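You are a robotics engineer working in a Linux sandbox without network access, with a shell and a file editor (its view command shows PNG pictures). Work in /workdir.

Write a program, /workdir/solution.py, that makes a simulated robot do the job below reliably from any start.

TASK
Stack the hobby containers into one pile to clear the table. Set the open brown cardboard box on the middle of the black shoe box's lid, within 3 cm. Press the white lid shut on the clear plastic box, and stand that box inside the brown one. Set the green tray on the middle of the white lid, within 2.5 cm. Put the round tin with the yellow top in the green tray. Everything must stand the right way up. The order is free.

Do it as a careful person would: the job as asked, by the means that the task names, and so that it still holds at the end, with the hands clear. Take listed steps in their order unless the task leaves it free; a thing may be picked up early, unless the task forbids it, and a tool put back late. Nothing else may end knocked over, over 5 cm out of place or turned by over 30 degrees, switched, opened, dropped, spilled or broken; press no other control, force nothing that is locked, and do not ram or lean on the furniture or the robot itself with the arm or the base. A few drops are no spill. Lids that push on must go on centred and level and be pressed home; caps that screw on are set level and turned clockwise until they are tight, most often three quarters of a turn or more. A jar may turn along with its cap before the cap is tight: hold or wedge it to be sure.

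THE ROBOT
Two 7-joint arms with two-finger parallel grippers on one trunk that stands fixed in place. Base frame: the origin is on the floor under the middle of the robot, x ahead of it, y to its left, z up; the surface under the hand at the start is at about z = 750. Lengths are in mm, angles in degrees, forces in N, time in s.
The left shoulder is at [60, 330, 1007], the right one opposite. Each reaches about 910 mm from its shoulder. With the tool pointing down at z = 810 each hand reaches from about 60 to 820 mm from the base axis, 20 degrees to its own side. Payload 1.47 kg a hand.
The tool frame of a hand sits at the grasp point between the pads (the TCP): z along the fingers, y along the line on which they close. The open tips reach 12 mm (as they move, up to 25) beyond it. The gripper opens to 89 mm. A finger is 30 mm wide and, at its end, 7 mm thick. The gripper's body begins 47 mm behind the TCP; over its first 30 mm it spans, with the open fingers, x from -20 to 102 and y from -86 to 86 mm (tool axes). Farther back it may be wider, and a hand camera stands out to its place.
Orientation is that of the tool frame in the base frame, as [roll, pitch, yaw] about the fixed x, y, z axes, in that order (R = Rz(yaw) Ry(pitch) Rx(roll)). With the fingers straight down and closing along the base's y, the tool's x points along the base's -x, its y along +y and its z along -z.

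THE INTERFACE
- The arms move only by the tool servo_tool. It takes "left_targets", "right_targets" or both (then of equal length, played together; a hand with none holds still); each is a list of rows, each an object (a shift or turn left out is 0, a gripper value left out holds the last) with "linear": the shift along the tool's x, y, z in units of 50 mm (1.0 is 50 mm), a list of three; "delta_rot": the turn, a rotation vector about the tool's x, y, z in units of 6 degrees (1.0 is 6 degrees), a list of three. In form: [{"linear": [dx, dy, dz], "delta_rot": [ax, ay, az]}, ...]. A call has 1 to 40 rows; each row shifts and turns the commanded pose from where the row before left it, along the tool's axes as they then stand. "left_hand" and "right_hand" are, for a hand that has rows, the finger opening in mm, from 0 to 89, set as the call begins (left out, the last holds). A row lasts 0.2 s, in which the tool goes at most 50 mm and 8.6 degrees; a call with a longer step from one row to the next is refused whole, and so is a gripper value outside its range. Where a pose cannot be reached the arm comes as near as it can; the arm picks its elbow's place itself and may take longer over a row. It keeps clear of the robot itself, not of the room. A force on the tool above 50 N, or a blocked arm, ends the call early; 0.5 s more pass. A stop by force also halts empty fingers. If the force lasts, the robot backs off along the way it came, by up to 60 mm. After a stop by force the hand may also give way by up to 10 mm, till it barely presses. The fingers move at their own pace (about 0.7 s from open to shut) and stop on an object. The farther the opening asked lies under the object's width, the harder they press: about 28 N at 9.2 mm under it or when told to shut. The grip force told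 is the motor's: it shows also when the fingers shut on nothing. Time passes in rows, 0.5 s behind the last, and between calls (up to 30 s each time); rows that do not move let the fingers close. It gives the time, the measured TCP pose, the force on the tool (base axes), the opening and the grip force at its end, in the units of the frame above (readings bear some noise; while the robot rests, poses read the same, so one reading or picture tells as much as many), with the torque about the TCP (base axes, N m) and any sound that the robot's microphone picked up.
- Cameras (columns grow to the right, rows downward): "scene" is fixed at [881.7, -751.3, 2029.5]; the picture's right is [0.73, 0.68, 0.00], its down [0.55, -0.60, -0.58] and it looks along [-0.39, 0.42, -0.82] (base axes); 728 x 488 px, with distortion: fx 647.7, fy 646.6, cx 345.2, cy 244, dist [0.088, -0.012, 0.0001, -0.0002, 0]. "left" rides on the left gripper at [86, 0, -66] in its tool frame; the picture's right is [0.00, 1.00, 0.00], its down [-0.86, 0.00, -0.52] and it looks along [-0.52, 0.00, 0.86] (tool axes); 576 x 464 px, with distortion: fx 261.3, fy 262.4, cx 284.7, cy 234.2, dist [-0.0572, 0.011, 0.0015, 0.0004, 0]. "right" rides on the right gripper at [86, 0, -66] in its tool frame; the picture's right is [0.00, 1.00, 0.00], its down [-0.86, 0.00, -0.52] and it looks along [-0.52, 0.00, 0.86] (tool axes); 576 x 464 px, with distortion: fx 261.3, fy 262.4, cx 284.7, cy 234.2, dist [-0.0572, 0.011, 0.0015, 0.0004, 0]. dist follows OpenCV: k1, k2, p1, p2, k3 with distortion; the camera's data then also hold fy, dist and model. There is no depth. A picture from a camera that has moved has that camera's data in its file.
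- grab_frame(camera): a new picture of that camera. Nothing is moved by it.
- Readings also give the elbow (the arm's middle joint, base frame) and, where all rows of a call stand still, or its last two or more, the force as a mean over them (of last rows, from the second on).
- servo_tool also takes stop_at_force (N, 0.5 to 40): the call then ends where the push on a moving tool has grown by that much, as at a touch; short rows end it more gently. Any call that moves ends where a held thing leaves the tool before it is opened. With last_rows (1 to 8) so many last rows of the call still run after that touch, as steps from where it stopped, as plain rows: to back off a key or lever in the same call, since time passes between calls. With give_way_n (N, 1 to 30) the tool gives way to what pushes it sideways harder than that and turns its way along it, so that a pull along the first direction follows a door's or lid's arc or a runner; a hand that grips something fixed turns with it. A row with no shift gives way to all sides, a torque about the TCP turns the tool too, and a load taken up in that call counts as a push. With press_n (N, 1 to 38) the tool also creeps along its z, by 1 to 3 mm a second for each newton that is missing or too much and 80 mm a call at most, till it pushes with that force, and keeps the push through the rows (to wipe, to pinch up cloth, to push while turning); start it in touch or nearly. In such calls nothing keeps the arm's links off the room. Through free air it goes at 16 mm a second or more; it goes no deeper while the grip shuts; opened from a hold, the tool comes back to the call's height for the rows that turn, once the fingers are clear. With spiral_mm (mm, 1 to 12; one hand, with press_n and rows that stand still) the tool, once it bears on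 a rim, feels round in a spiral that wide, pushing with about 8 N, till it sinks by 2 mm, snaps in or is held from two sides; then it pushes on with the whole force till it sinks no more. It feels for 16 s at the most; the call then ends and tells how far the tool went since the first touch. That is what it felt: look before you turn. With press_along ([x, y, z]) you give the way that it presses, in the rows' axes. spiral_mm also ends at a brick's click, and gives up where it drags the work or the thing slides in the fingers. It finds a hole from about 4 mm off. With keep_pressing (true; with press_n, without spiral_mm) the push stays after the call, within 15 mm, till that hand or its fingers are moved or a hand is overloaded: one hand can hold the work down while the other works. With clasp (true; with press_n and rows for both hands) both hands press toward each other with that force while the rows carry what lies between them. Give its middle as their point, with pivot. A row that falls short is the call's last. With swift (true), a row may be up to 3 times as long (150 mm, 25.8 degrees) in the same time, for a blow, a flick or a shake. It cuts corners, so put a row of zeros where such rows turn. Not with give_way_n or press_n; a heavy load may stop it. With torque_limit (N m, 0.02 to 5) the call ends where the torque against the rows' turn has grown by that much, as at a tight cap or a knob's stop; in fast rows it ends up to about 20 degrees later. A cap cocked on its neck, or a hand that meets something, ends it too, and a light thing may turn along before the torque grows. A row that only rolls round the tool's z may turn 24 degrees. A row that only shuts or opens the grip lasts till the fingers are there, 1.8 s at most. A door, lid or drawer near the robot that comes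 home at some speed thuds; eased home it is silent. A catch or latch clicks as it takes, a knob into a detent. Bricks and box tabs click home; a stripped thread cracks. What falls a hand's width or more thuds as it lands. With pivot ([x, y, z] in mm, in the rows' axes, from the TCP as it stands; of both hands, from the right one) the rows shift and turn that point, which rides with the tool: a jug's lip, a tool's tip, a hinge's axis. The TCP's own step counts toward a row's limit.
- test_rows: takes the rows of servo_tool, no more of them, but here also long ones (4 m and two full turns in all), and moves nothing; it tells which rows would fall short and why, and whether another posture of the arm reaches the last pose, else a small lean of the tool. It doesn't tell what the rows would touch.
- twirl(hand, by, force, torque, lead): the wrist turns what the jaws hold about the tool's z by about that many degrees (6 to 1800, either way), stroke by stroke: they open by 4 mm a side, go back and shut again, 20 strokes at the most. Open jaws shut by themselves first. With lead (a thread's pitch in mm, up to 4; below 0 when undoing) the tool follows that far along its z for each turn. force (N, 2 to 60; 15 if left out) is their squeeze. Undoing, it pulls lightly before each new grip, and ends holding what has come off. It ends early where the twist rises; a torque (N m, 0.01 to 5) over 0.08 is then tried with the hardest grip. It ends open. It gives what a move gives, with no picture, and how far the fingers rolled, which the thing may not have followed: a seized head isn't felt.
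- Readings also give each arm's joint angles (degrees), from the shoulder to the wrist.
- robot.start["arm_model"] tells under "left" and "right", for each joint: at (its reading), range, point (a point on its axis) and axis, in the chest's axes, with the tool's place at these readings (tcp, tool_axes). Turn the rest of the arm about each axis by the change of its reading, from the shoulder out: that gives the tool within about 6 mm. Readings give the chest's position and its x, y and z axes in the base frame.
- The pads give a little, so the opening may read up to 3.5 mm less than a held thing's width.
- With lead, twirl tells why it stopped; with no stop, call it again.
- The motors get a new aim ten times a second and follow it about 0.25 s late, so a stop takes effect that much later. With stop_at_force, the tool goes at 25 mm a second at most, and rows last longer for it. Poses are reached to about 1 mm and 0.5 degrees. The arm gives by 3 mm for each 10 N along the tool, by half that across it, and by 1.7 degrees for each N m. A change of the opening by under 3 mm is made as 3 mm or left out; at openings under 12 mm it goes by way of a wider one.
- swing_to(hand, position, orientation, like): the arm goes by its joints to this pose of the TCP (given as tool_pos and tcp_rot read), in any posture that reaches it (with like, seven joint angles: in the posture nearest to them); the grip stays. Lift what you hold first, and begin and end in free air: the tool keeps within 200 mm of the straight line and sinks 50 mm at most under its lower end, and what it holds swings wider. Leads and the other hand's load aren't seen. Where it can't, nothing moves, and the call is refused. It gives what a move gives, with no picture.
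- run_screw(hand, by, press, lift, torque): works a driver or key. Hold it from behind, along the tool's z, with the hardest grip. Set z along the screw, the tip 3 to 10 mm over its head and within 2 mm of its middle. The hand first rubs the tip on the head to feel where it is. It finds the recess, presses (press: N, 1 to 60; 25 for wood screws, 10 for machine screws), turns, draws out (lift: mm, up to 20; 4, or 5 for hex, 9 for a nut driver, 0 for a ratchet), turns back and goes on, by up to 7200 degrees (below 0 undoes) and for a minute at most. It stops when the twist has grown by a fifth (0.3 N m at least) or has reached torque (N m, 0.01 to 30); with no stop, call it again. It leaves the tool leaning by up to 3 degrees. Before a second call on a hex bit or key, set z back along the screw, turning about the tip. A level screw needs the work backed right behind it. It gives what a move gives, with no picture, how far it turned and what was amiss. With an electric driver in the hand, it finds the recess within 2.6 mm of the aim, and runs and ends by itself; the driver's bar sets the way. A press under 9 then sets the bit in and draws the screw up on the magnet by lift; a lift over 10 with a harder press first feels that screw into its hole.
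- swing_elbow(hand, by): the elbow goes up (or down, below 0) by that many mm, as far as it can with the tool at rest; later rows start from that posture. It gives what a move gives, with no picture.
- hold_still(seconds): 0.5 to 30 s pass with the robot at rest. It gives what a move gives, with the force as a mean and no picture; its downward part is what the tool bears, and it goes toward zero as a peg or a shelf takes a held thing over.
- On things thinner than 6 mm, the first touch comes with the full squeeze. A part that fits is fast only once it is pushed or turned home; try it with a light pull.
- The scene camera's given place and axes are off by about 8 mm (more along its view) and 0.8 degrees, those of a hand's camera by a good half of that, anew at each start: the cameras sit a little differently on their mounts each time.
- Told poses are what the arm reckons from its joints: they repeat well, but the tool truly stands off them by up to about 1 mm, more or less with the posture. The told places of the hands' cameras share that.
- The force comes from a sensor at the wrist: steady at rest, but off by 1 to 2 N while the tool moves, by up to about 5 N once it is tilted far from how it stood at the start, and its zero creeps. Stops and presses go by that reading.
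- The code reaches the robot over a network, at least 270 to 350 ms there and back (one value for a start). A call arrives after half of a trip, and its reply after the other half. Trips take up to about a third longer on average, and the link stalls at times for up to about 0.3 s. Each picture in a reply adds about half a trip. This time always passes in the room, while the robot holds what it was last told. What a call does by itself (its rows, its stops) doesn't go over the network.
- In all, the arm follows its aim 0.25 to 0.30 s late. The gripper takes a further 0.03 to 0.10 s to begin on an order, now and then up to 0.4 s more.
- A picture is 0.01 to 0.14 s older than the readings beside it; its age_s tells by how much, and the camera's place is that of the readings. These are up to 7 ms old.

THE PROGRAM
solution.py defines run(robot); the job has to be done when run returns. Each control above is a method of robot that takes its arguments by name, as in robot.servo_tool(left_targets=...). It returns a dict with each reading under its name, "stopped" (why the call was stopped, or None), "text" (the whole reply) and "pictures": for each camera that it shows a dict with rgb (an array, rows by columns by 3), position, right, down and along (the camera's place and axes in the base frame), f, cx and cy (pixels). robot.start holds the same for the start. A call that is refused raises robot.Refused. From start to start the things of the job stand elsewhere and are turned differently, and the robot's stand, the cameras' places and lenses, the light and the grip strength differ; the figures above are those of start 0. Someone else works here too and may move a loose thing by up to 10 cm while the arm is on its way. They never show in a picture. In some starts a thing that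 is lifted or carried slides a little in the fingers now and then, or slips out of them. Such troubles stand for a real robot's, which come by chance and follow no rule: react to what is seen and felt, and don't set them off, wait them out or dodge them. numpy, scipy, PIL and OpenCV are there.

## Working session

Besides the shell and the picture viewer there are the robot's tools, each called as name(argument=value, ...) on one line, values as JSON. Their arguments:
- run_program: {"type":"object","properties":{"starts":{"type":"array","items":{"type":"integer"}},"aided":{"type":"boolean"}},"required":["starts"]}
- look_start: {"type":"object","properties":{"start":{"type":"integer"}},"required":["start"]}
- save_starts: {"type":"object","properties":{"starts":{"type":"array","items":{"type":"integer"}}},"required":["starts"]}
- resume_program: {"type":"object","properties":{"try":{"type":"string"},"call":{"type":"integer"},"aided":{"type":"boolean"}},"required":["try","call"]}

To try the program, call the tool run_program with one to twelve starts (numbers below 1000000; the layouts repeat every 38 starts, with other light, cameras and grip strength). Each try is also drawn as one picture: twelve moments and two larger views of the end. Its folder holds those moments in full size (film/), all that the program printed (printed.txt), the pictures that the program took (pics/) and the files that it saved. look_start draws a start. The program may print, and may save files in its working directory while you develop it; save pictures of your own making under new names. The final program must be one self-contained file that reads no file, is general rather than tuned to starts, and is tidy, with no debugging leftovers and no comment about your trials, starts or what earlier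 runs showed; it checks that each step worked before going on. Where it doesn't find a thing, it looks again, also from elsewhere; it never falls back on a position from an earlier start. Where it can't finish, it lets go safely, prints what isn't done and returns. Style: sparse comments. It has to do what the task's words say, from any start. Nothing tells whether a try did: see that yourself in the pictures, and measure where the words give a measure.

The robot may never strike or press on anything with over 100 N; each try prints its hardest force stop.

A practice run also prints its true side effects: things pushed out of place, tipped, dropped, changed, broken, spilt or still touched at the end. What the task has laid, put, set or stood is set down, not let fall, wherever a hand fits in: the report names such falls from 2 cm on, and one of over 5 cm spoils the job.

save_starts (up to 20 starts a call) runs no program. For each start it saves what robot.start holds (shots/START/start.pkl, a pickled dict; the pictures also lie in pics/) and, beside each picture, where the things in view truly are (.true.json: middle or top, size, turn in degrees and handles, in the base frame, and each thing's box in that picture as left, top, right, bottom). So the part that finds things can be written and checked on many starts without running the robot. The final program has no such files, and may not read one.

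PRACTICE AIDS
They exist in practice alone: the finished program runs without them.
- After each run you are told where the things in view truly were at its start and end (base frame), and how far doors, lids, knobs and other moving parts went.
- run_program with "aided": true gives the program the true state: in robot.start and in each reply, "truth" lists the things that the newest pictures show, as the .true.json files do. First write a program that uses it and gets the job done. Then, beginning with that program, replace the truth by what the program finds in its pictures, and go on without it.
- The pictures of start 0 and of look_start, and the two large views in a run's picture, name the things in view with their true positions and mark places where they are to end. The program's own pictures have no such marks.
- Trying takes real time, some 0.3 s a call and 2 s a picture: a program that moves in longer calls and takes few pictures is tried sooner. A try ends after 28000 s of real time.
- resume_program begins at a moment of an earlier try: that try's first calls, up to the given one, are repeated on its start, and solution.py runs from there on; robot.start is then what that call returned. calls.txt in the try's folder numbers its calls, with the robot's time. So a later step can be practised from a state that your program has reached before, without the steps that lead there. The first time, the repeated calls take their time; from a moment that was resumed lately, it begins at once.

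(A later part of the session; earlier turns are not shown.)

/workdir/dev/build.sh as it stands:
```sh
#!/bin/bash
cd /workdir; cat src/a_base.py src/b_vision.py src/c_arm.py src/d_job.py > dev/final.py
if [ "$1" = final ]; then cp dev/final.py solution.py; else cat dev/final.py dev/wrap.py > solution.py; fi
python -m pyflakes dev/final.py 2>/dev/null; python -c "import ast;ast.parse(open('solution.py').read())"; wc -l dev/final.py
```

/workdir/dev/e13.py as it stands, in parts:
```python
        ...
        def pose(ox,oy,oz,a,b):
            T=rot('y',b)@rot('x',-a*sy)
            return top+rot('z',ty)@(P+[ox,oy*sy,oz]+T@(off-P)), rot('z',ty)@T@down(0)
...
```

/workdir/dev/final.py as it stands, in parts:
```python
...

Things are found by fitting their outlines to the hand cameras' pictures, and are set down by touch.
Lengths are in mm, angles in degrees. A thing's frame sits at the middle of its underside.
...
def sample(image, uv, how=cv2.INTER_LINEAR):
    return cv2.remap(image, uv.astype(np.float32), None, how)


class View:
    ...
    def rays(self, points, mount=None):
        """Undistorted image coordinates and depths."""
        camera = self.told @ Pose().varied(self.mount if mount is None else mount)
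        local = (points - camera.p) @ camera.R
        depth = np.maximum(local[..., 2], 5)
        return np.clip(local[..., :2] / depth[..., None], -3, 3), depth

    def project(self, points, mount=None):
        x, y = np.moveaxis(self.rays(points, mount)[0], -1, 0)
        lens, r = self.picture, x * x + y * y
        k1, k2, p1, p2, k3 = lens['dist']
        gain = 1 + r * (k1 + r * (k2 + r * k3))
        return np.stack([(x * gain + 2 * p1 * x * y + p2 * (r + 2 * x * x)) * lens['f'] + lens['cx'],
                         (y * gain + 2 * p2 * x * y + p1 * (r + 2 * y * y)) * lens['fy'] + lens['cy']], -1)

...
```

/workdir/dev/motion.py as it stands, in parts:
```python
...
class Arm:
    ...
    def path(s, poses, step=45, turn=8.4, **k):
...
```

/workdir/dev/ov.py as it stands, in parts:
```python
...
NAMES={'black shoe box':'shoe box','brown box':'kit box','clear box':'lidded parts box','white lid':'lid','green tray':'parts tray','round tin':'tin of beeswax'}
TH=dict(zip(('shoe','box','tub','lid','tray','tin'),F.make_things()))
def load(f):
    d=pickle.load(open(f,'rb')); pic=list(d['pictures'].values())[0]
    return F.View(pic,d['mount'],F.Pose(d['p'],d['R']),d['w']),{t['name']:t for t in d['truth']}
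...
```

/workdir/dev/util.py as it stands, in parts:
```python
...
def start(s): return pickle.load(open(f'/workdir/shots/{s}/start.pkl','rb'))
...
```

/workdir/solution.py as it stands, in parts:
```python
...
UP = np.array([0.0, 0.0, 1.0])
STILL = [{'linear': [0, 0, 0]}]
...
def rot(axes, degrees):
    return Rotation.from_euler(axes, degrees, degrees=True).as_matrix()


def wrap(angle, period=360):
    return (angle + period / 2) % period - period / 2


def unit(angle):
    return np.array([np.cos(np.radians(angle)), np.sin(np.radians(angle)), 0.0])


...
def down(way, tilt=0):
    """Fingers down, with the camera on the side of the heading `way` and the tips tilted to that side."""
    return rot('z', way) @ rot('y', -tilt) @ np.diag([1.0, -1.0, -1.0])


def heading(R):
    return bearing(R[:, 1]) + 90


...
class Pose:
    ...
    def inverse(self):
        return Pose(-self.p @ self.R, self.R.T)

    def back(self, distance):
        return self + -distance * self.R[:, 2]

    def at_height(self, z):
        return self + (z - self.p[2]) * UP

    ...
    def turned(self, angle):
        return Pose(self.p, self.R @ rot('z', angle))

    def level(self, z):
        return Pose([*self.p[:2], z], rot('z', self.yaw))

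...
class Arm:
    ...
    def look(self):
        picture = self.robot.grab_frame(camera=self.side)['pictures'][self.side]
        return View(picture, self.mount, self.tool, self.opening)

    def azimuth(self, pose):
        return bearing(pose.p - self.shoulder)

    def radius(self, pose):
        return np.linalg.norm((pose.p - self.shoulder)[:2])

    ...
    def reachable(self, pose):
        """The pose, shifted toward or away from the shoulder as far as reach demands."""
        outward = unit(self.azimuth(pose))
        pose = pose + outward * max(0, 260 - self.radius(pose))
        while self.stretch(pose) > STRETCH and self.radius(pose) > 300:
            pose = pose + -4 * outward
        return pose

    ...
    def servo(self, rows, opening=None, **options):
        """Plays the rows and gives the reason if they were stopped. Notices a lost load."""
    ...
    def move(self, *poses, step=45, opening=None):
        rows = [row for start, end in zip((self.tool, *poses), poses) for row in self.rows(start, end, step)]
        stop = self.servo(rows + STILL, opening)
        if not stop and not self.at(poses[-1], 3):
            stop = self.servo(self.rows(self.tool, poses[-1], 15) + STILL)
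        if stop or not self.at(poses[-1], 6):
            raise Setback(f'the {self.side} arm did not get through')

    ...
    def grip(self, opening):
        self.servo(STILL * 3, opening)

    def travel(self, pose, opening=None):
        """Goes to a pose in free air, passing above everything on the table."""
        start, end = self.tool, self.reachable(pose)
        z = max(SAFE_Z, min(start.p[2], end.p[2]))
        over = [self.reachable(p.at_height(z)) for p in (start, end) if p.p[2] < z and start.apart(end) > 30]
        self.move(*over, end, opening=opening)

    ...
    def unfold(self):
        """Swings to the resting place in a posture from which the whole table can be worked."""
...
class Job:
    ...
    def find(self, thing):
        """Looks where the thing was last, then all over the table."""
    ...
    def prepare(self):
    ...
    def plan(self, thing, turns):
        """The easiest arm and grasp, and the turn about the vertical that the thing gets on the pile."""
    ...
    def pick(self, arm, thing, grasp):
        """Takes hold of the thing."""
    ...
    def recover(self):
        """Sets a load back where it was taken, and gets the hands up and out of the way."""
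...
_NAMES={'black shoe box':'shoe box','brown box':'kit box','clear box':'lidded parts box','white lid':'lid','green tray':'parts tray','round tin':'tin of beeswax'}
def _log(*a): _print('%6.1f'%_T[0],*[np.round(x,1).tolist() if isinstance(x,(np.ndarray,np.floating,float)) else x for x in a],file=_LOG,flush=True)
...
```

resume_program(try="024_start22", call=88, aided=true)

```text
start 22: the program ran to its end; ended at 202 s after 13 calls; force stops 0; side effects: wax tin tipped; wax tin was dropped, not set down; picture: runs/029_start22/film.png
truly, at the start (base frame, mm): kit box middle [417.0, 432.0, 768.0], turned -73.0 degrees; box lid middle [440.0, 0.0, 852.0], turned 0.0 degrees; lidded parts box middle [428.0, -557.0, 780.0], turned 111.0 degrees; kit box top [417.0, 432.0, 751.0], turned -73.0 degrees; parts tray middle [738.0, -208.0, 758.0], turned 0.0 degrees; lid middle [510.0, -230.0, 763.0], turned -90.0 degrees; tin of beeswax middle [610.0, 200.0, 762.0], turned -90.0 degrees; parts tray top [738.0, -208.0, 751.0], turned 0.0 degrees; shoe box middle [440.0, 0.0, 808.0], turned 0.0 degrees; side panel middle [735.0, 90.0, 807.0], turned 18.0 degrees; front bumper middle [643.0, -23.0, 751.0], turned -12.0 degrees; rear bumper middle [667.0, 10.0, 751.0], turned -49.0 degrees; hub disc middle [686.0, 33.0, 751.0], turned -25.0 degrees; windscreen frame middle [735.0, 118.0, 789.0], turned 108.0 degrees; steering wheel middle [738.0, 104.0, 771.0], turned 108.0 degrees; side panel middle [730.0, 106.0, 757.0], turned 18.0 degrees
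truly, at the end (base frame, mm): kit box middle [416.0, 432.0, 768.0], turned -73.0 degrees; box lid middle [440.0, 0.0, 852.0], turned 0.0 degrees; lidded parts box middle [428.0, -557.0, 780.0], turned 111.0 degrees; kit box top [416.0, 432.0, 751.0], turned -73.0 degrees; parts tray middle [738.0, -207.0, 758.0], turned 0.0 degrees; lid middle [512.0, -230.0, 763.0], turned -90.0 degrees; tin of beeswax middle [577.0, 342.0, 787.0], turned 148.0 degrees; parts tray top [738.0, -207.0, 751.0], turned 0.0 degrees; spent plywood sheet middle [726.0, 327.0, 751.0], turned 6.0 degrees; instruction sheet middle [675.0, 515.0, 750.0], its own corners [[565.0, 581.0, 750.0], [576.0, 434.0, 751.0], [785.0, 448.0, 750.0], [775.0, 596.0, 750.0]], 100% lying open; wing mirror middle [716.0, 189.0, 751.0], turned 40.0 degrees; side panel middle [735.0, 90.0, 807.0], turned 18.0 degrees; windscreen frame middle [735.0, 118.0, 789.0], turned 108.0 degrees; boot lid middle [779.0, 179.0, 757.0], turned -74.0 degrees; bonnet middle [778.0, 168.0, 760.0], turned -89.0 degrees; belly plate middle [772.0, 173.0, 751.0], turned -78.0 degrees
```

```bash
cd /workdir && cat > dev/mo.py <<'EOF'
"""montage of pkl pictures: mo.py out.png cols scale pkl..."""
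import sys,pickle,numpy as np,cv2
out,cols,S=sys.argv[1],int(sys.argv[2]),float(sys.argv[3]); ims=[]
for f in sys.argv[4:]:
    d=pickle.load(open(f,'rb')); im=list(d['pictures'].values())[0]['rgb'][...,::-1]
    im=cv2.resize(im,None,fx=S,fy=S,interpolation=cv2.INTER_AREA if S<1 else cv2.INTER_CUBIC).copy()
    cv2.putText(im,f.split('runs/')[-1][:-4],(5,14),0,0.45,(0,0,255),1); ims.append(im)
while len(ims)%cols: ims.append(ims[0]*0)
cv2.imwrite(out,np.vstack([np.hstack(ims[i:i+cols]) for i in range(0,len(ims),cols)]))
EOF
grep VIEW runs/028_start2/log.txt runs/029_start22/log.txt; python dev/mo.py dev/m.png 3 1 runs/028_start2/s00{0,1,4,5}_*.pkl runs/029_start22/s00{0,1}_*.pkl runs/026_start3/s00{0,1,4}_*.pkl
```

```text
runs/028_start2/log.txt: 699.8 VIEW 0 white lid
runs/028_start2/log.txt: 704.2 VIEW 1 white lid
runs/028_start2/log.txt: 711.2 VIEW 2 white lid
runs/028_start2/log.txt: 715.8 VIEW 3 white lid
runs/028_start2/log.txt: 723.2 VIEW 4 round tin
runs/028_start2/log.txt: 727.7 VIEW 5 round tin
runs/028_start2/log.txt: 734.7 VIEW 6 round tin
runs/028_start2/log.txt: 739.1 VIEW 7 round tin
runs/029_start22/log.txt: 185.6 VIEW 0 round tin
runs/029_start22/log.txt: 190.1 VIEW 1 round tin
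runs/029_start22/log.txt: 197.2 VIEW 2 round tin
runs/029_start22/log.txt: 201.7 VIEW 3 round tin
```

View /workdir/dev/m.png

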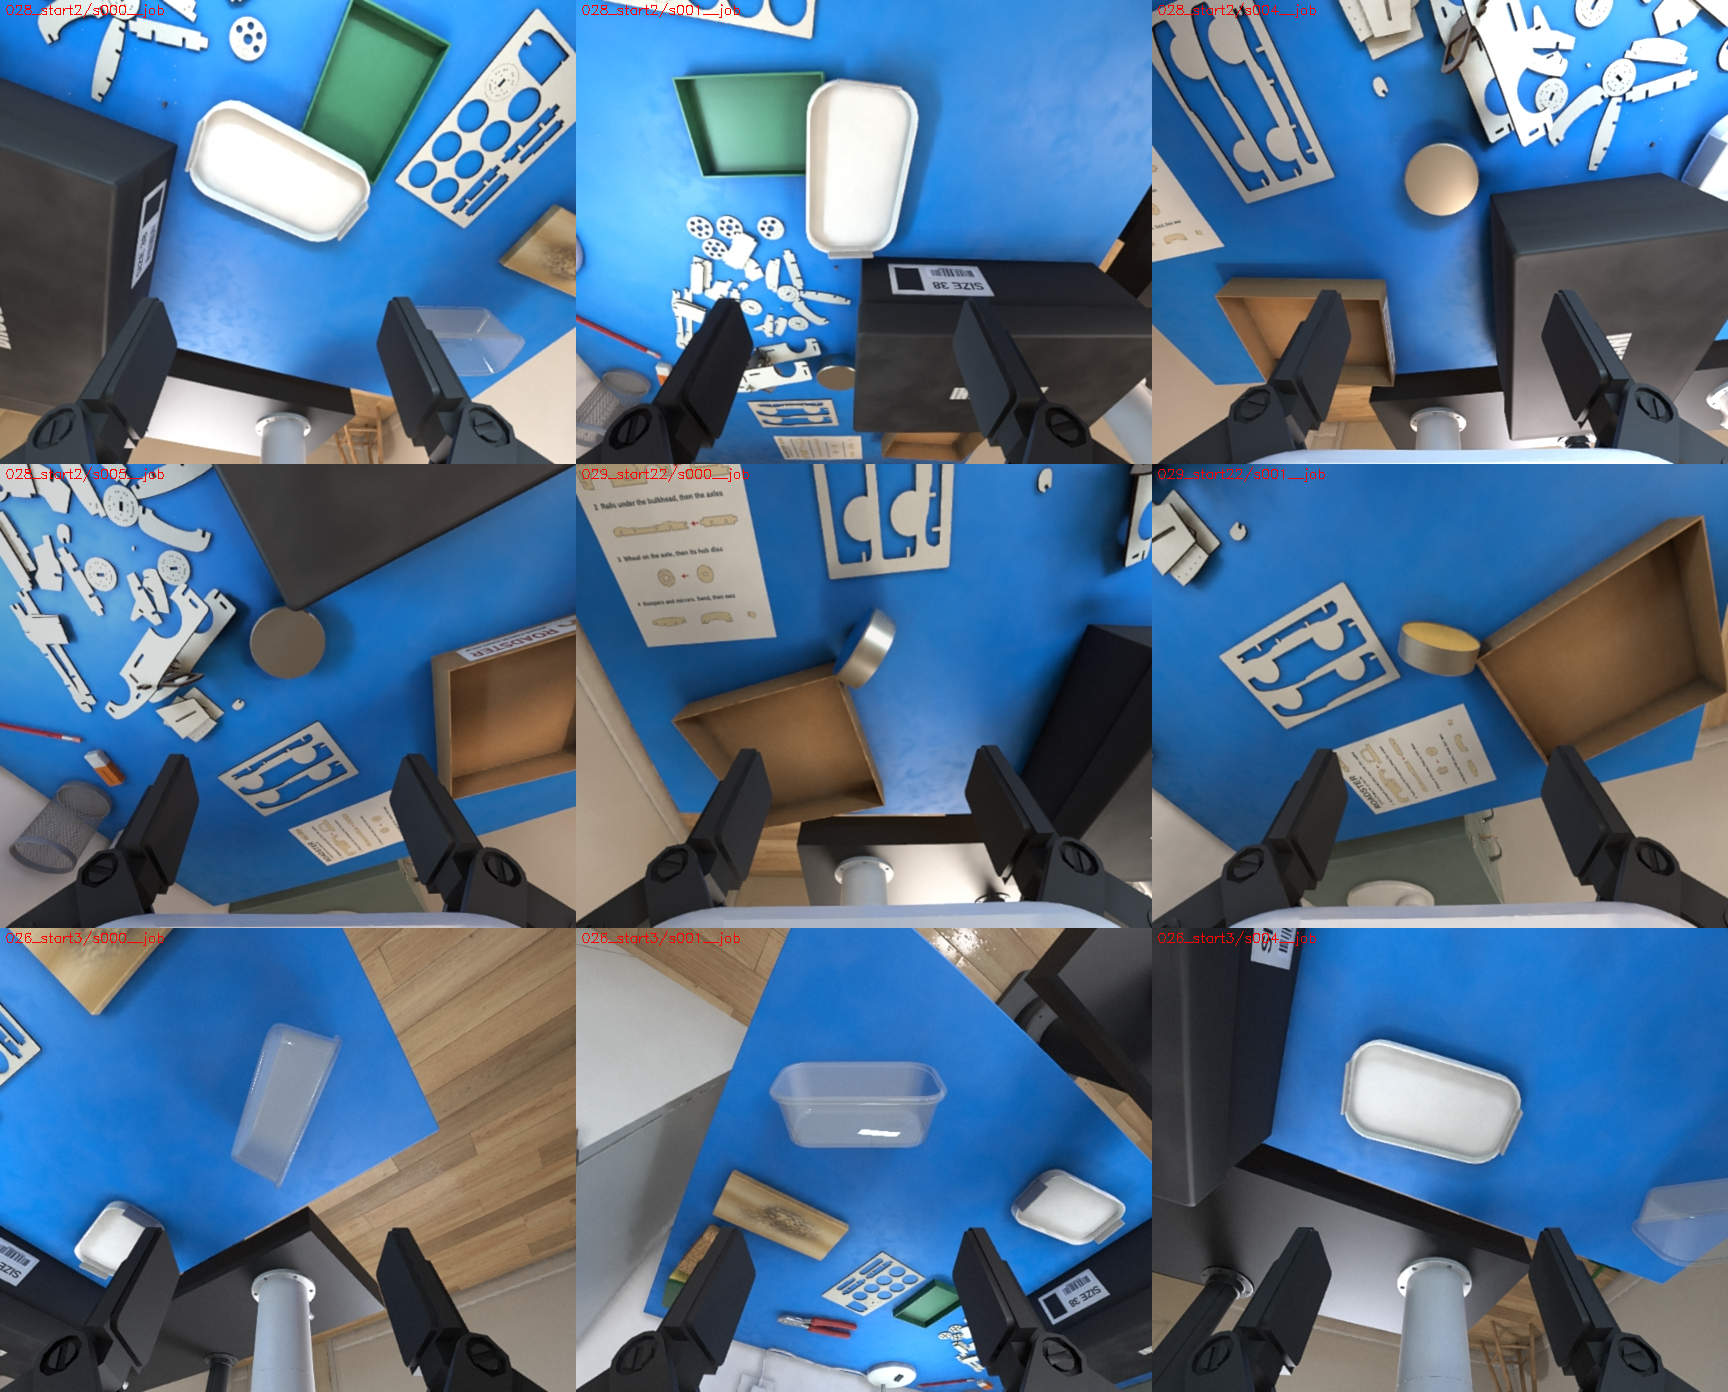

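```bash
cd /workdir && cat > dev/zm.py <<'EOF'
"""zoom on a thing: zm.py out.png cols size pkl:thing ..."""
import sys; sys.path.insert(0,'/workdir/dev')
from ov import *
out,cols,N=sys.argv[1],int(sys.argv[2]),int(sys.argv[3]); ims=[]
for a in sys.argv[4:]:
    f,n=a.split(':'); v,tr=load(f); th=TH[n]; c=np.array(tr[NAMES[th.name]]['centre'],float)
    u=v.project(c[None])[0]; r=261*(np.linalg.norm(th.half)+12)/v.rays(c[None])[1][0]
    M=np.array([[N/2/r,0,N/2-u[0]*N/2/r],[0,N/2/r,N/2-u[1]*N/2/r]])
    ims.append(cv2.warpAffine(v.picture['rgb'][...,::-1],M,(N,N),flags=cv2.INTER_CUBIC))
while len(ims)%cols: ims.append(ims[0]*0)
cv2.imwrite(out,np.vstack([np.hstack(ims[i:i+cols]) for i in range(0,len(ims),cols)]))
EOF
R=runs/026_start3; python dev/zm.py dev/m.png 3 500 $R/s004__job.pkl:lid $R/s005__job.pkl:lid $R/s006__job.pkl:lid $R/s001__job.pkl:lid runs/028_start2/s002__job.pkl:lid $(ls runs/023_start12/s*_inspect.pkl | sed -n 8p):lid; ls runs/023_start12/*.pkl | xargs -n1 basename | tr '\n' ' '; grep -n -i "tab" dev/*.py | grep -v -i table | head
```

```text
s000_overviews.pkl s001_inspect.pkl s002_calibrate.pkl s003_calibrate.pkl s004_calibrate.pkl s005_calibrate.pkl s006_overviews.pkl s007_inspect.pkl s008_calibrate.pkl s009_calibrate.pkl s010_calibrate.pkl s011_calibrate.pkl s012_inspect.pkl s013_inspect.pkl s014_confirm.pkl s015_confirm.pkl s016_pick.pkl s017_put.pkl s018_inspect.pkl s019_inspect.pkl s020_confirm.pkl s021_confirm.pkl s022_pick.pkl s023_put.pkl s024_inspect.pkl s025_inspect.pkl s026_confirm.pkl s027_confirm.pkl s028_pick.pkl s029_put.pkl s030_inspect.pkl s031_inspect.pkl s032_inspect.pkl s033_inspect.pkl s034_inspect.pkl s035_confirm.pkl s036_confirm.pkl s037_pick.pkl s038_put.pkl s039_inspect.pkl s040_inspect.pkl s041_confirm.pkl s042_confirm.pkl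 s043_pick.pkl s044_put.pkl s045_inspect.pkl dev/final.py:834:        # with the long tab (on which it stood raised), and is then nudged in.
```

View /workdir/dev/m.png

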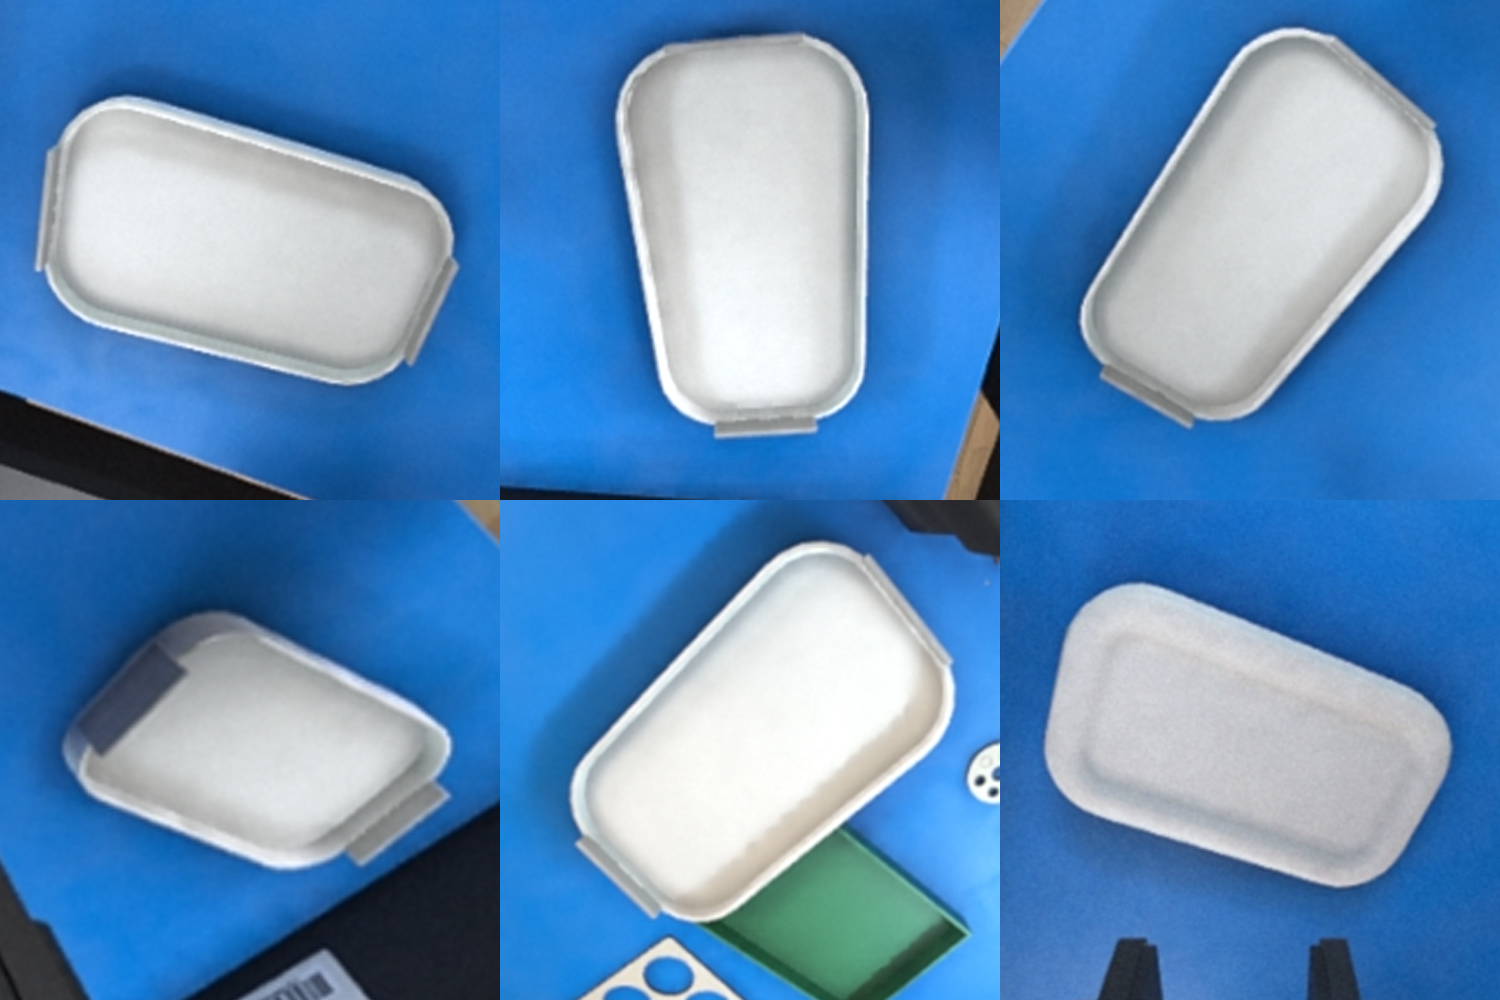

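```bash
cd /workdir && cat > dev/e22.py <<'EOF'
def _job(robot):
    job=Job(robot); L,R=job.arms
    for a in (R,L,R): 
        if not a.parked: a.unfold()
    # the left hand poses before the right camera
    L.move(Pose([450,130,1080],down(0)))
    R.move(Pose([450,-250,1200],down(90)))
    R.move(Pose([450,-180,1150],down(90,55)))
    R.move(Pose([450,-180,1230],down(90,115))); R.look()
    for way,op in ((-90,89),(-90,4),(90,4)):
        L.move(Pose([450,130,1080],down(way)),opening=op); R.look(); _log(L.tool.p,L.opening)
    r=robot.test_rows(left_targets=[{'linear':[0,0,1]},{'linear':[8,0,0]},{'linear':[8,0,0]}]); _log(r)
    r=robot.test_rows(left_targets=[{'linear':[0,0,1]},{'delta_rot':[0,8,0]}]); _log(r)
    _log(robot.start['arm_model'])
_run=_job
EOF
dev/build.sh; cat dev/e22.py >> solution.py
```

```text
941 dev/final.py
```

run_program(starts=[0], aided=true)

```text
start 0: the program ran to its end; ended at 31 s after 15 calls; force stops 0; side effects: none; picture: runs/030_start0/film.png
truly, at the start (base frame, mm): kit box middle [369.0, 424.0, 768.0], turned 103.0 degrees; box lid middle [390.0, 50.0, 852.0], turned 0.0 degrees; lidded parts box middle [393.0, -473.0, 780.0], turned -141.0 degrees; kit box top [369.0, 424.0, 751.0], turned 103.0 degrees; parts tray middle [649.0, -155.0, 758.0], turned 0.0 degrees; lid middle [460.0, -180.0, 763.0], turned -90.0 degrees; tin of beeswax middle [478.0, 223.0, 762.0], turned -74.0 degrees; parts tray top [649.0, -155.0, 751.0], turned 0.0 degrees; shoe box middle [390.0, 50.0, 808.0], turned 0.0 degrees; plywood sheet middle [675.0, -335.0, 751.0], turned -8.0 degrees; hub disc middle [716.0, -305.0, 751.0], turned -8.0 degrees; front bumper middle [593.0, 27.0, 751.0], turned -12.0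 degrees; spoked wheel middle [654.0, -82.0, 751.0], turned 6.0 degrees; side panel middle [685.0, 140.0, 807.0], turned 18.0 degrees; rear bumper middle [617.0, 60.0, 751.0], turned -49.0 degrees; hub disc middle [636.0, 83.0, 751.0], turned -25.0 degrees
truly, at the end (base frame, mm): kit box middle [369.0, 424.0, 768.0], turned 103.0 degrees; box lid middle [390.0, 50.0, 852.0], turned 0.0 degrees; lidded parts box middle [393.0, -473.0, 780.0], turned -141.0 degrees; kit box top [369.0, 424.0, 751.0], turned 103.0 degrees; parts tray middle [649.0, -155.0, 758.0], turned 0.0 degrees; lid middle [460.0, -180.0, 763.0], turned -90.0 degrees; tin of beeswax middle [478.0, 223.0, 762.0], turned -74.0 degrees; parts tray top [649.0, -155.0, 751.0], turned 0.0 degrees; shoe box middle [390.0, 50.0, 808.0], turned 0.0 degrees; side panel middle [685.0, 140.0, 807.0], turned 18.0 degrees; front bumper middle [593.0, 27.0, 751.0], turned -12.0 degrees; rear bumper middle [617.0, 60.0, 751.0], turned -49.0 degrees; windscreen frame middle [685.0, 168.0, 789.0], turned 108.0 degrees; hub disc middle [636.0, 83.0, 751.0], turned -25.0 degrees; steering wheel middle [688.0, 154.0, 771.0], turned 108.0 degrees; dashboard middle [666.0, 91.0, 751.0], turned -109.0 degrees
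```

```bash
cd /workdir && cut -c1-1400 runs/030_start0/log.txt | tail -22; python dev/mo.py dev/m.png 2 1.4 runs/030_start0/s*.pkl
```

```text
   9.8     l 9  [449.1, 128.8, 1080.3] [180.0, -0.1, 0.0] F [-0.1, 0.0, 0.0] w 88.8  
  13.0     r 12  [448.4, -249.2, 1200.1] [-180.0, 0.1, 90.2] F [0.0, 0.0, 0.1] w 88.8  
  15.5     r 8  [450.3, -180.3, 1150.2] [179.8, -55.2, 90.3] F [0.3, -0.8, 1.5] w 88.8  
  18.1     r 9  [450.2, -179.9, 1230.2] [0.5, -65.2, -90.7] F [-0.6, -0.6, 0.8] w 88.8  
  21.9     l 12 {'left_hand': 89.0} [449.5, 130.1, 1080.6] [180.0, 0.1, -90.2] F [0.0, 0.0, 0.1] w 88.8  
  21.9 [449.5, 130.1, 1080.6] 88.8
  23.6     l 2 {'left_hand': 4.0} [450.0, 130.5, 1079.4] [179.8, -0.1, -90.2] F [-0.2, 0.0, -0.1] w 3.2  
  23.6 [450.0, 130.5, 1079.4] 3.2
  29.5     l 23 {'left_hand': 4.0} [450.2, 130.4, 1079.8] [-180.0, -0.1, 90.3] F [0.0, -0.1, -0.1] w 3.2  
  29.5 [450.2, 130.4, 1079.8] 3.2
  29.5 {'stopped': None, 'text': 'left hand would fall short: row 3 (row 3: the arm is stretched; short by 58.0 mm and 0.0 degrees; no clear posture reaches the last pose from here; it does with the tool turned by [30.0, 0.0, 0.0] degrees about the base axes)', 'left hand would fall short': 'row 3 (row 3: the arm is stretched; short by 58.0 mm and 0.0 degrees; no clear posture reaches the last pose from here; it does with the tool turned by [30.0, 0.0, 0.0] degrees about the base axes)', 'truth': [{'name': 'kit box', 'centre': [369.0, 424.0, 768.0], 'size': [200.0, 215.0, 36.0], 'yaw': 103.0, 'tilt': 0, 'foot_top_z': [750.0, 786.0]}, {'name': 'box lid', 'centre': [390.0, 50.0, 852.0], 'size': [319.0, 199.0, 36.0], 'yaw': 0.0, 'tilt': 0, 'foot_top_z': [834.0, 870.0]}, {'name': 'lidded parts box', 'centre': [393.0, -473.0, 780.0], 'size': [162.0, 90.0, 61.0], 'yaw': -141.0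, 'tilt': 0, 'foot_top_z': [750.0, 811.0]}, {'name': 'kit box', 'top': [369.0, 424.0, 751.0], 'size': [192.0, 206.0], 'yaw': 103.0}, {'name': 'parts tray', 'centre': [649.0, -155.0, 758.0], 'size': [130.0, 90.0, 16.0], 'yaw': 0.0, 'tilt': 0, 'foot_top_z': [750.0, 766.0]}, {'name': 'lid', 'centre': [460.0, -180.0, 763.0], 'size': [170.0, 98.0, 17.0], 'yaw': -90.0, 'tilt': 3, 'foot_top_z': [750.0, 777.0]}, {'name': 'tin of beeswax', 'centre': [478.0, 223.0, 762.0], 'size': [75.0, 75.0, 24.0], 'yaw': -74.0, 'tilt':
  29.5 {'stopped': None, 'text': 'every row is in reach', 'every row is in reach': '', 'truth': [{'name': 'kit box', 'centre': [369.0, 424.0, 768.0], 'size': [200.0, 215.0, 36.0], 'yaw': 103.0, 'tilt': 0, 'foot_top_z': [750.0, 786.0]}, {'name': 'box lid', 'centre': [390.0, 50.0, 852.0], 'size': [319.0, 199.0, 36.0], 'yaw': 0.0, 'tilt': 0, 'foot_top_z': [834.0, 870.0]}, {'name': 'lidded parts box', 'centre': [393.0, -473.0, 780.0], 'size': [162.0, 90.0, 61.0], 'yaw': -141.0, 'tilt': 0, 'foot_top_z': [750.0, 811.0]}, {'name': 'kit box', 'top': [369.0, 424.0, 751.0], 'size': [192.0, 206.0], 'yaw': 103.0}, {'name': 'parts tray', 'centre': [649.0, -155.0, 758.0], 'size': [130.0, 90.0, 16.0], 'yaw': 0.0, 'tilt': 0, 'foot_top_z': [750.0, 766.0]}, {'name': 'lid', 'centre': [460.0, -180.0, 763.0], 'size': [170.0, 98.0, 17.0], 'yaw': -90.0, 'tilt': 3, 'foot_top_z': [750.0, 777.0]}, {'name': 'tin of beeswax', 'centre': [478.0, 223.0, 762.0], 'size': [75.0, 75.0, 24.0], 'yaw': -74.0, 'tilt': 0, 'foot_top_z': [750.0, 774.0]}, {'name': 'parts tray', 'top': [649.0, -155.0, 751.0], 'size': [124.0, 84.0], 'yaw': 0.0}, {'name': 'shoe box', 'centre': [390.0, 50.0, 808.0], 'size': [311.0, 191.0, 116.0], 'yaw': 0.0, 'tilt': 0, 'foot_top_z': [750.0, 866.0]}, {'name': 'side panel', 'centre':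 [685.0, 140.0, 807.0], 'size': [155.0, 37.0, 3.0], 'yaw': 18.0, 'tilt': 19, 'foot_top_z': [800.0, 815.0]}, {'n
  29.5 {'left': {'at': [35.97, -12.59, 1.55, 105.18, 0.3, 87.41, -142.56], 'range': [[-175.0, 175.0], [-116.0, 118.0], [-175.0, 175.0], [-3.0, 181.0], [-175.0, 175.0], [-95.0, 178.0], [-175.0, 175.0]], 'point': [[60.0, 330.0, 0.0], [60.0, 330.0, 0.0], [8.3, 367.5, 286.0], [48.9, 336.3, 297.4], [323.0, 125.6, 359.3], [323.0, 125.6, 359.3], [383.3, 79.4, 262.3]], 'axis': [[0.0, 0.0, -1.0], [0.5874, 0.8093, 0.0], [0.1764, -0.128, -0.976], [0.6086, 0.7934, 0.0059], [-0.7928, 0.6078, 0.0452], [0.6084, 0.7936, 0.0007], [-0.0004, -0.0005, 1.0]], 'slides': [False, False, False, False, False, False, False], 'tcp': [383.4, 79.5, 112.5], 'tool_axes': [[-1.0, 0.0006, -0.0004], [0.0006, 1.0, 0.0005], [0.0004, 0.0005, -1.0]]}, 'right': {'at': [83.54, -43.4, -52.03, 120.3, -32.79, 89.92, -139.35], 'range': [[-175.0, 175.0], [-116.0, 118.0], [-175.0, 175.0], [-3.0, 181.0], [-175.0, 175.0], [-95.0, 178.0], [-175.0, 175.0]], 'point': [[60.0, -330.0, 0.0], [60.0, -330.0, 0.0], [37.4, -530.0, 212.9], [81.1, -511.4, 235.1], [368.4, -320.0, 299.7], [368.4, -320.0, 299.7], [426.1, -270.5, 202.7]], 'axis': [[0.0, 0.0, 1.0], [-0.9937, 0.1125, 0.0], [-0.0773, -0.6827, 0.7266], [-0.547, 0.6384, 0.5416], [0.7587, 0.6514, -0.0016], [-0.6514, 0.7587, 0.0], [-0.0002, -0.0001, -1.0]], 'slides': [False, False, False, False, False, False, False], 'tcp': [426.0, -270.5, 52.9], 'tool_axes': [[-1.0, 0.0001, 0.0002
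```

View /workdir/dev/m.png

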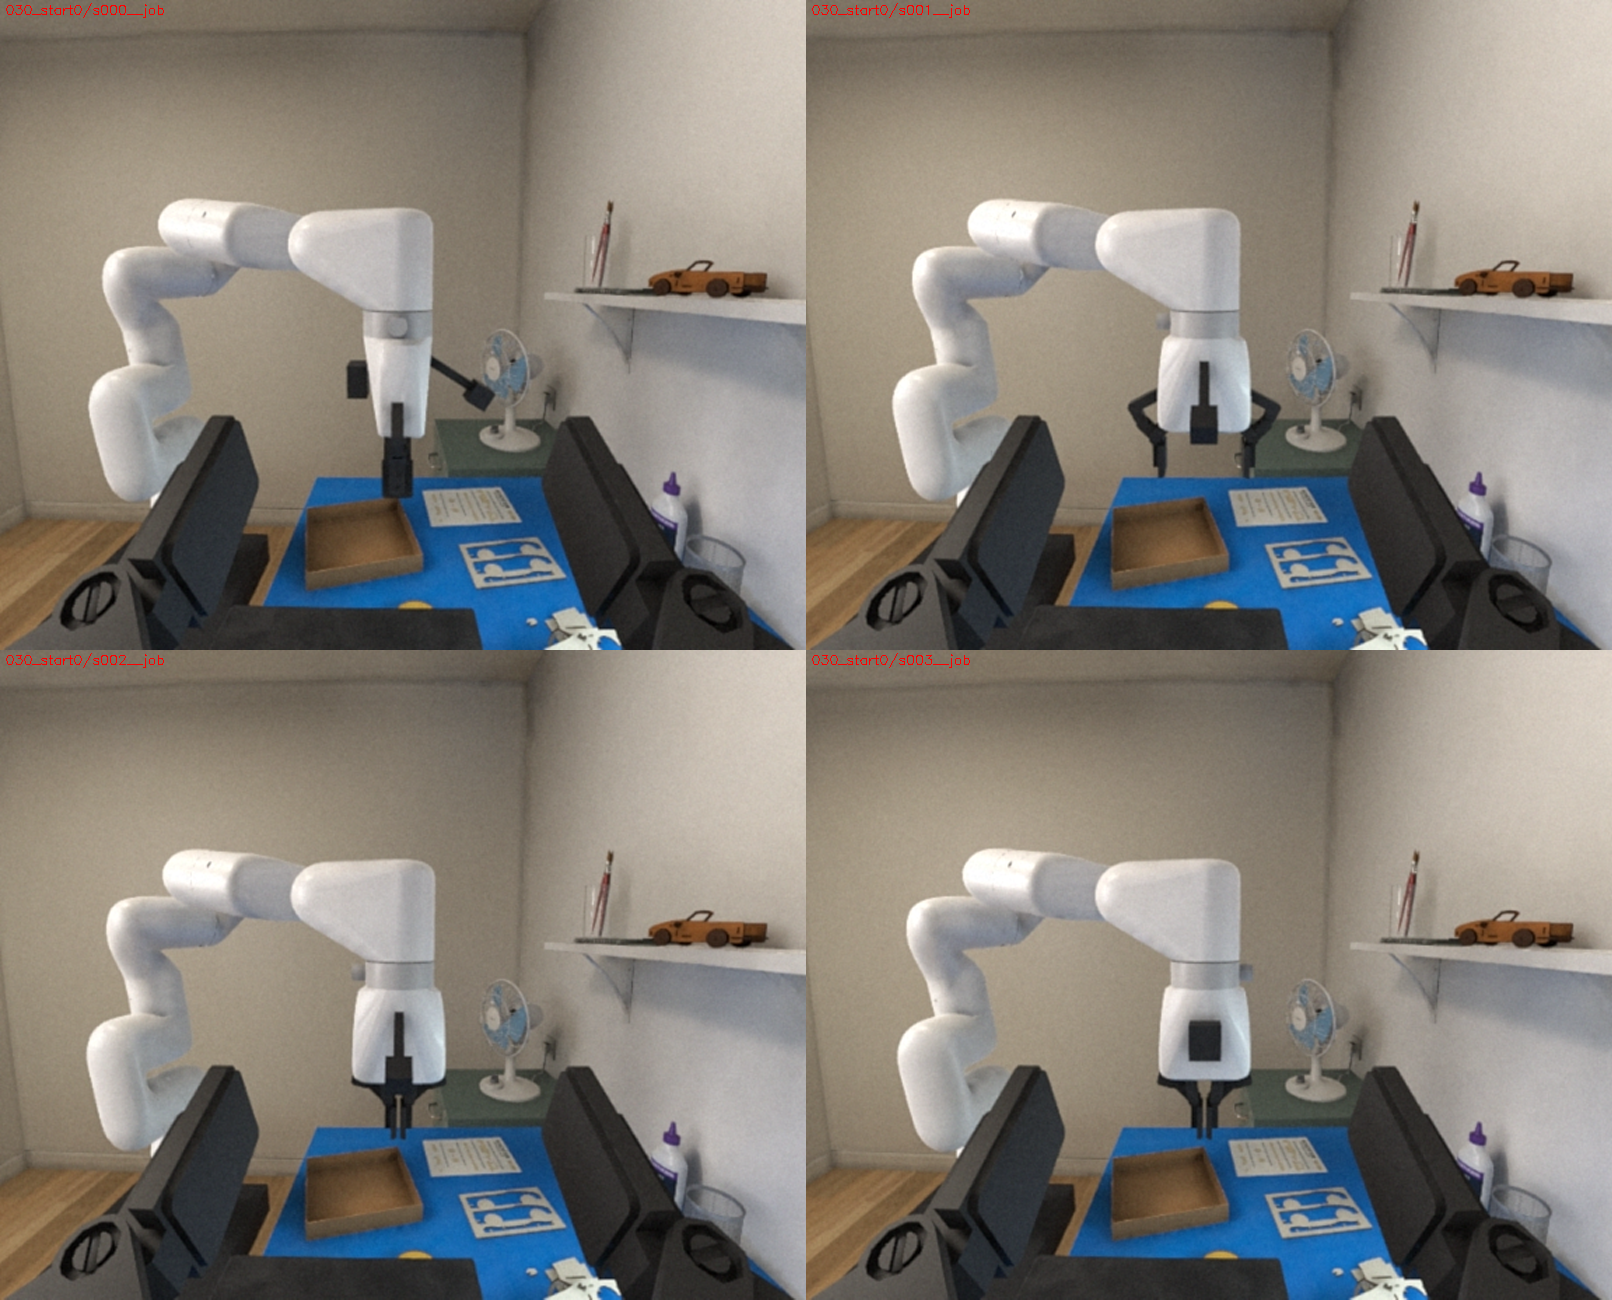

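```bash
cd /workdir && cat > dev/t5.py <<'EOF'
import sys; sys.path.insert(0,'/workdir/dev')
from ov import *
ims=[]
for n in (0,1,2):
    v,_=load('runs/030_start0/s00%d__job.pkl'%n)
    xs=np.arange(-130,130,0.5); zs=np.arange(320,-40,-0.5)
    X,Z=np.meshgrid(xs,zs); P=np.dstack([449.5+X,np.full_like(X,129.5),1080+Z])
    im=F.sample(v.picture['rgb'][...,::-1].copy(),v.project(P))
    for x in range(-120,130,20): cv2.line(im,(int((x+130)*2),0),(int((x+130)*2),720),(0,0,255) if x==0 else (0,200,0),1) ; cv2.putText(im,str(x),(int((x+130)*2)-10,715),0,0.35,(0,255,255))
    for z in range(-20,320,20): cv2.line(im,(0,int((320-z)*2)),(520,int((320-z)*2)),(0,0,255) if z==0 else (0,200,0),1); cv2.putText(im,str(z),(0,int((320-z)*2)),0,0.35,(0,255,255))
    ims.append(im)
cv2.imwrite('dev/m.png',np.hstack(ims))
EOF
python dev/t5.py
```

```text
(no output)
```

View /workdir/dev/m.png

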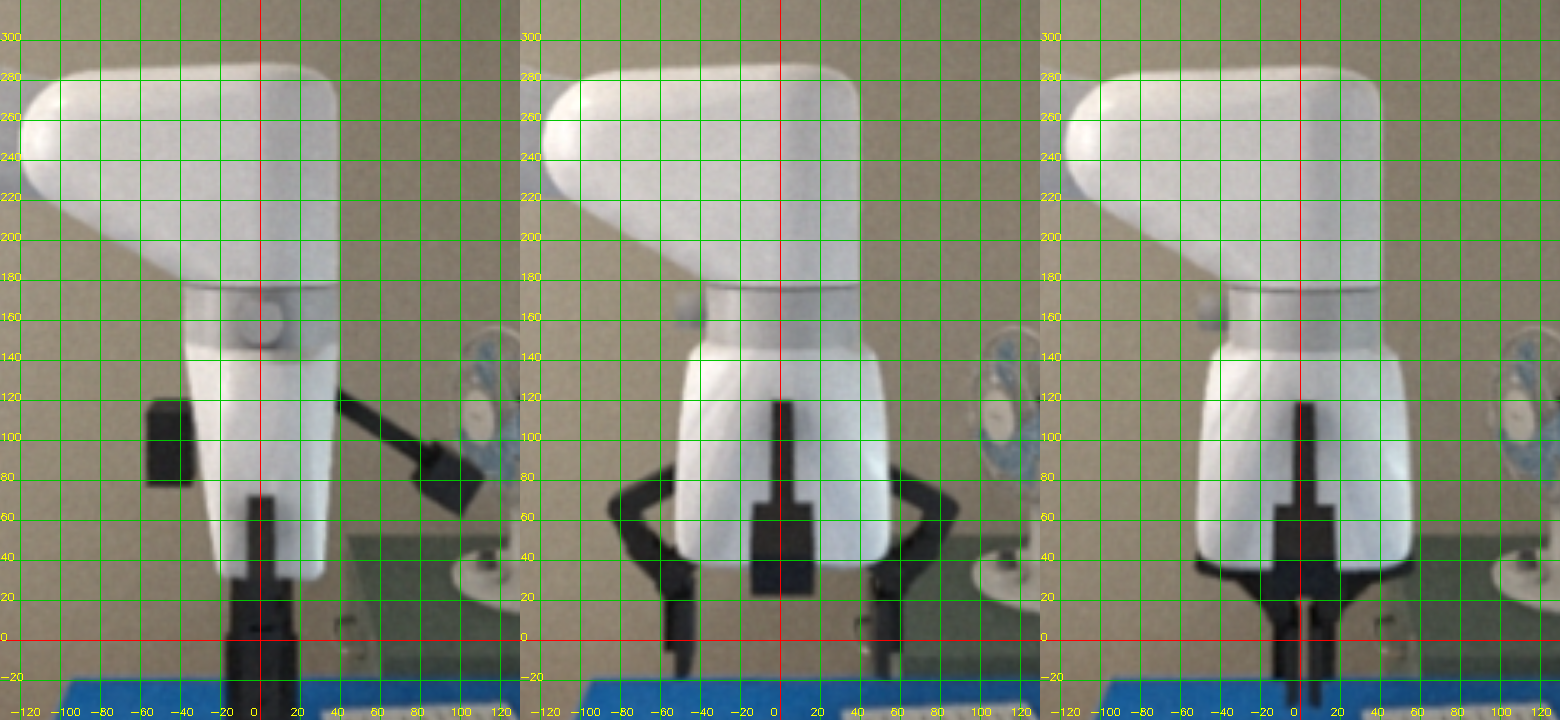

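```bash
cd /workdir && cat > dev/e23.py <<'EOF'

# ======== data: drop things on the way and picture them
def _job(robot):
    import time
    rng=np.random.default_rng(int(time.time()*1000)%2**31)
    job=Job(robot); job.prepare()
    def truth(t):
        for k in range(1): robot.grab_frame(camera='scene')
        return _TR[_NAMES[t.name]]
    def drop(t,turns):
        job.find(t); arm,grasp,turn=job.plan(t,turns); job.pick(arm,t,grasp)
        base=job.pile[-1]; seat=base.pose.level(base.pose.p[2]+base.floor).turned(turn)
        end=arm.reachable(seat@arm.held.inverse()+(base.height-base.floor+45)*UP)
        start=arm.reachable(arm.tool.at_height(end.p[2])); arm.move(arm.tool+12*UP,step=4); arm.move(start,step=25)
        rows=arm.rows(start,end,20); k=int(len(rows)*rng.uniform(0.3,0.95)); arm.servo(rows[:k]+STILL)
        # hang it down a little, as a thing does that slides out
        ang=rng.uniform(10,55)*(np.sign(arm.held.p[1]) if t is not job.tin else rng.choice([-1,1]))
        if t in (job.box,job.tub): ang*=0.6
        c=(arm.tool@arm.held).p; lift=abs(np.sin(np.radians(ang)))*t.half[1]*1.6
        arm.move(arm.tool+lift*UP)
        arm.move(Pose(arm.tool.p,arm.tool.R@rot('x',ang)))
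        c=(arm.tool@arm.held).p; arm.load=None; arm.grip(min(89,arm.opening+12)); arm.servo(STILL*5)
        arm.move(Pose(arm.tool.p+60*UP,down(heading(arm.tool.R))),opening=89)
        mid=Pose([*c[:2],820])
        for a in (0,120,240):
            way=arm.azimuth(mid)+a
            p=Pose(mid.p+110*unit(way),down(arm.azimuth(mid)+wrap(a)*0.75)).at_height(1170)
            arm.travel(p); v=arm.look()
        tr=truth(t); _log('DROP',t.name,'first view',v.n-2,'at',c,'true',tr['centre'],tr['yaw'],tr['tilt'])
        c2=np.array(tr['centre'],float)
        if c2[2]<700: return None
        for turn in (0,-110,110):
            R=down(arm.azimuth(Pose(c2)),np.clip((arm.radius(Pose(c2))-600)/6,0,35))@rot('z',-turn)
            p=Pose(c2,R).back(t.sight+30); arm.travel(p.at_height(max(p.p[2],1010))); arm.look()
        t.pose=Pose([*c2[:2],c2[2]-t.height/2],rot('z',tr['yaw']))
        return tr['tilt']<8
    def attempt(t,turns):
        try: return drop(t,turns)
        except (Setback,Unfinished) as e:
            _log('EXP fail',str(e)); job.recover(); return None
    steps=job.steps(); plan=[(job.box,(0,90,180,270)),(job.tub,(0,180)),(job.lid,(0,180)),(job.tray,(0,180)),(job.tin,(90,270))]
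    try:
        for k,(t,turns) in enumerate(plan):
            if k>=2 or rng.random()<(0.3,0.45)[k]:
                ok=attempt(t,turns)
                if not ok:
                    if k==0: break
                    if k==1 or k==2:
                        for u,tu in plan[3:]: attempt(u,tu)
                        break
                    continue
            if k<4: steps[k+1][1]()
    except Unfinished as e: _log('EXP stop',str(e))
_run=_job
EOF
dev/build.sh; cat dev/e23.py >> solution.py
```

```text
941 dev/final.py
```

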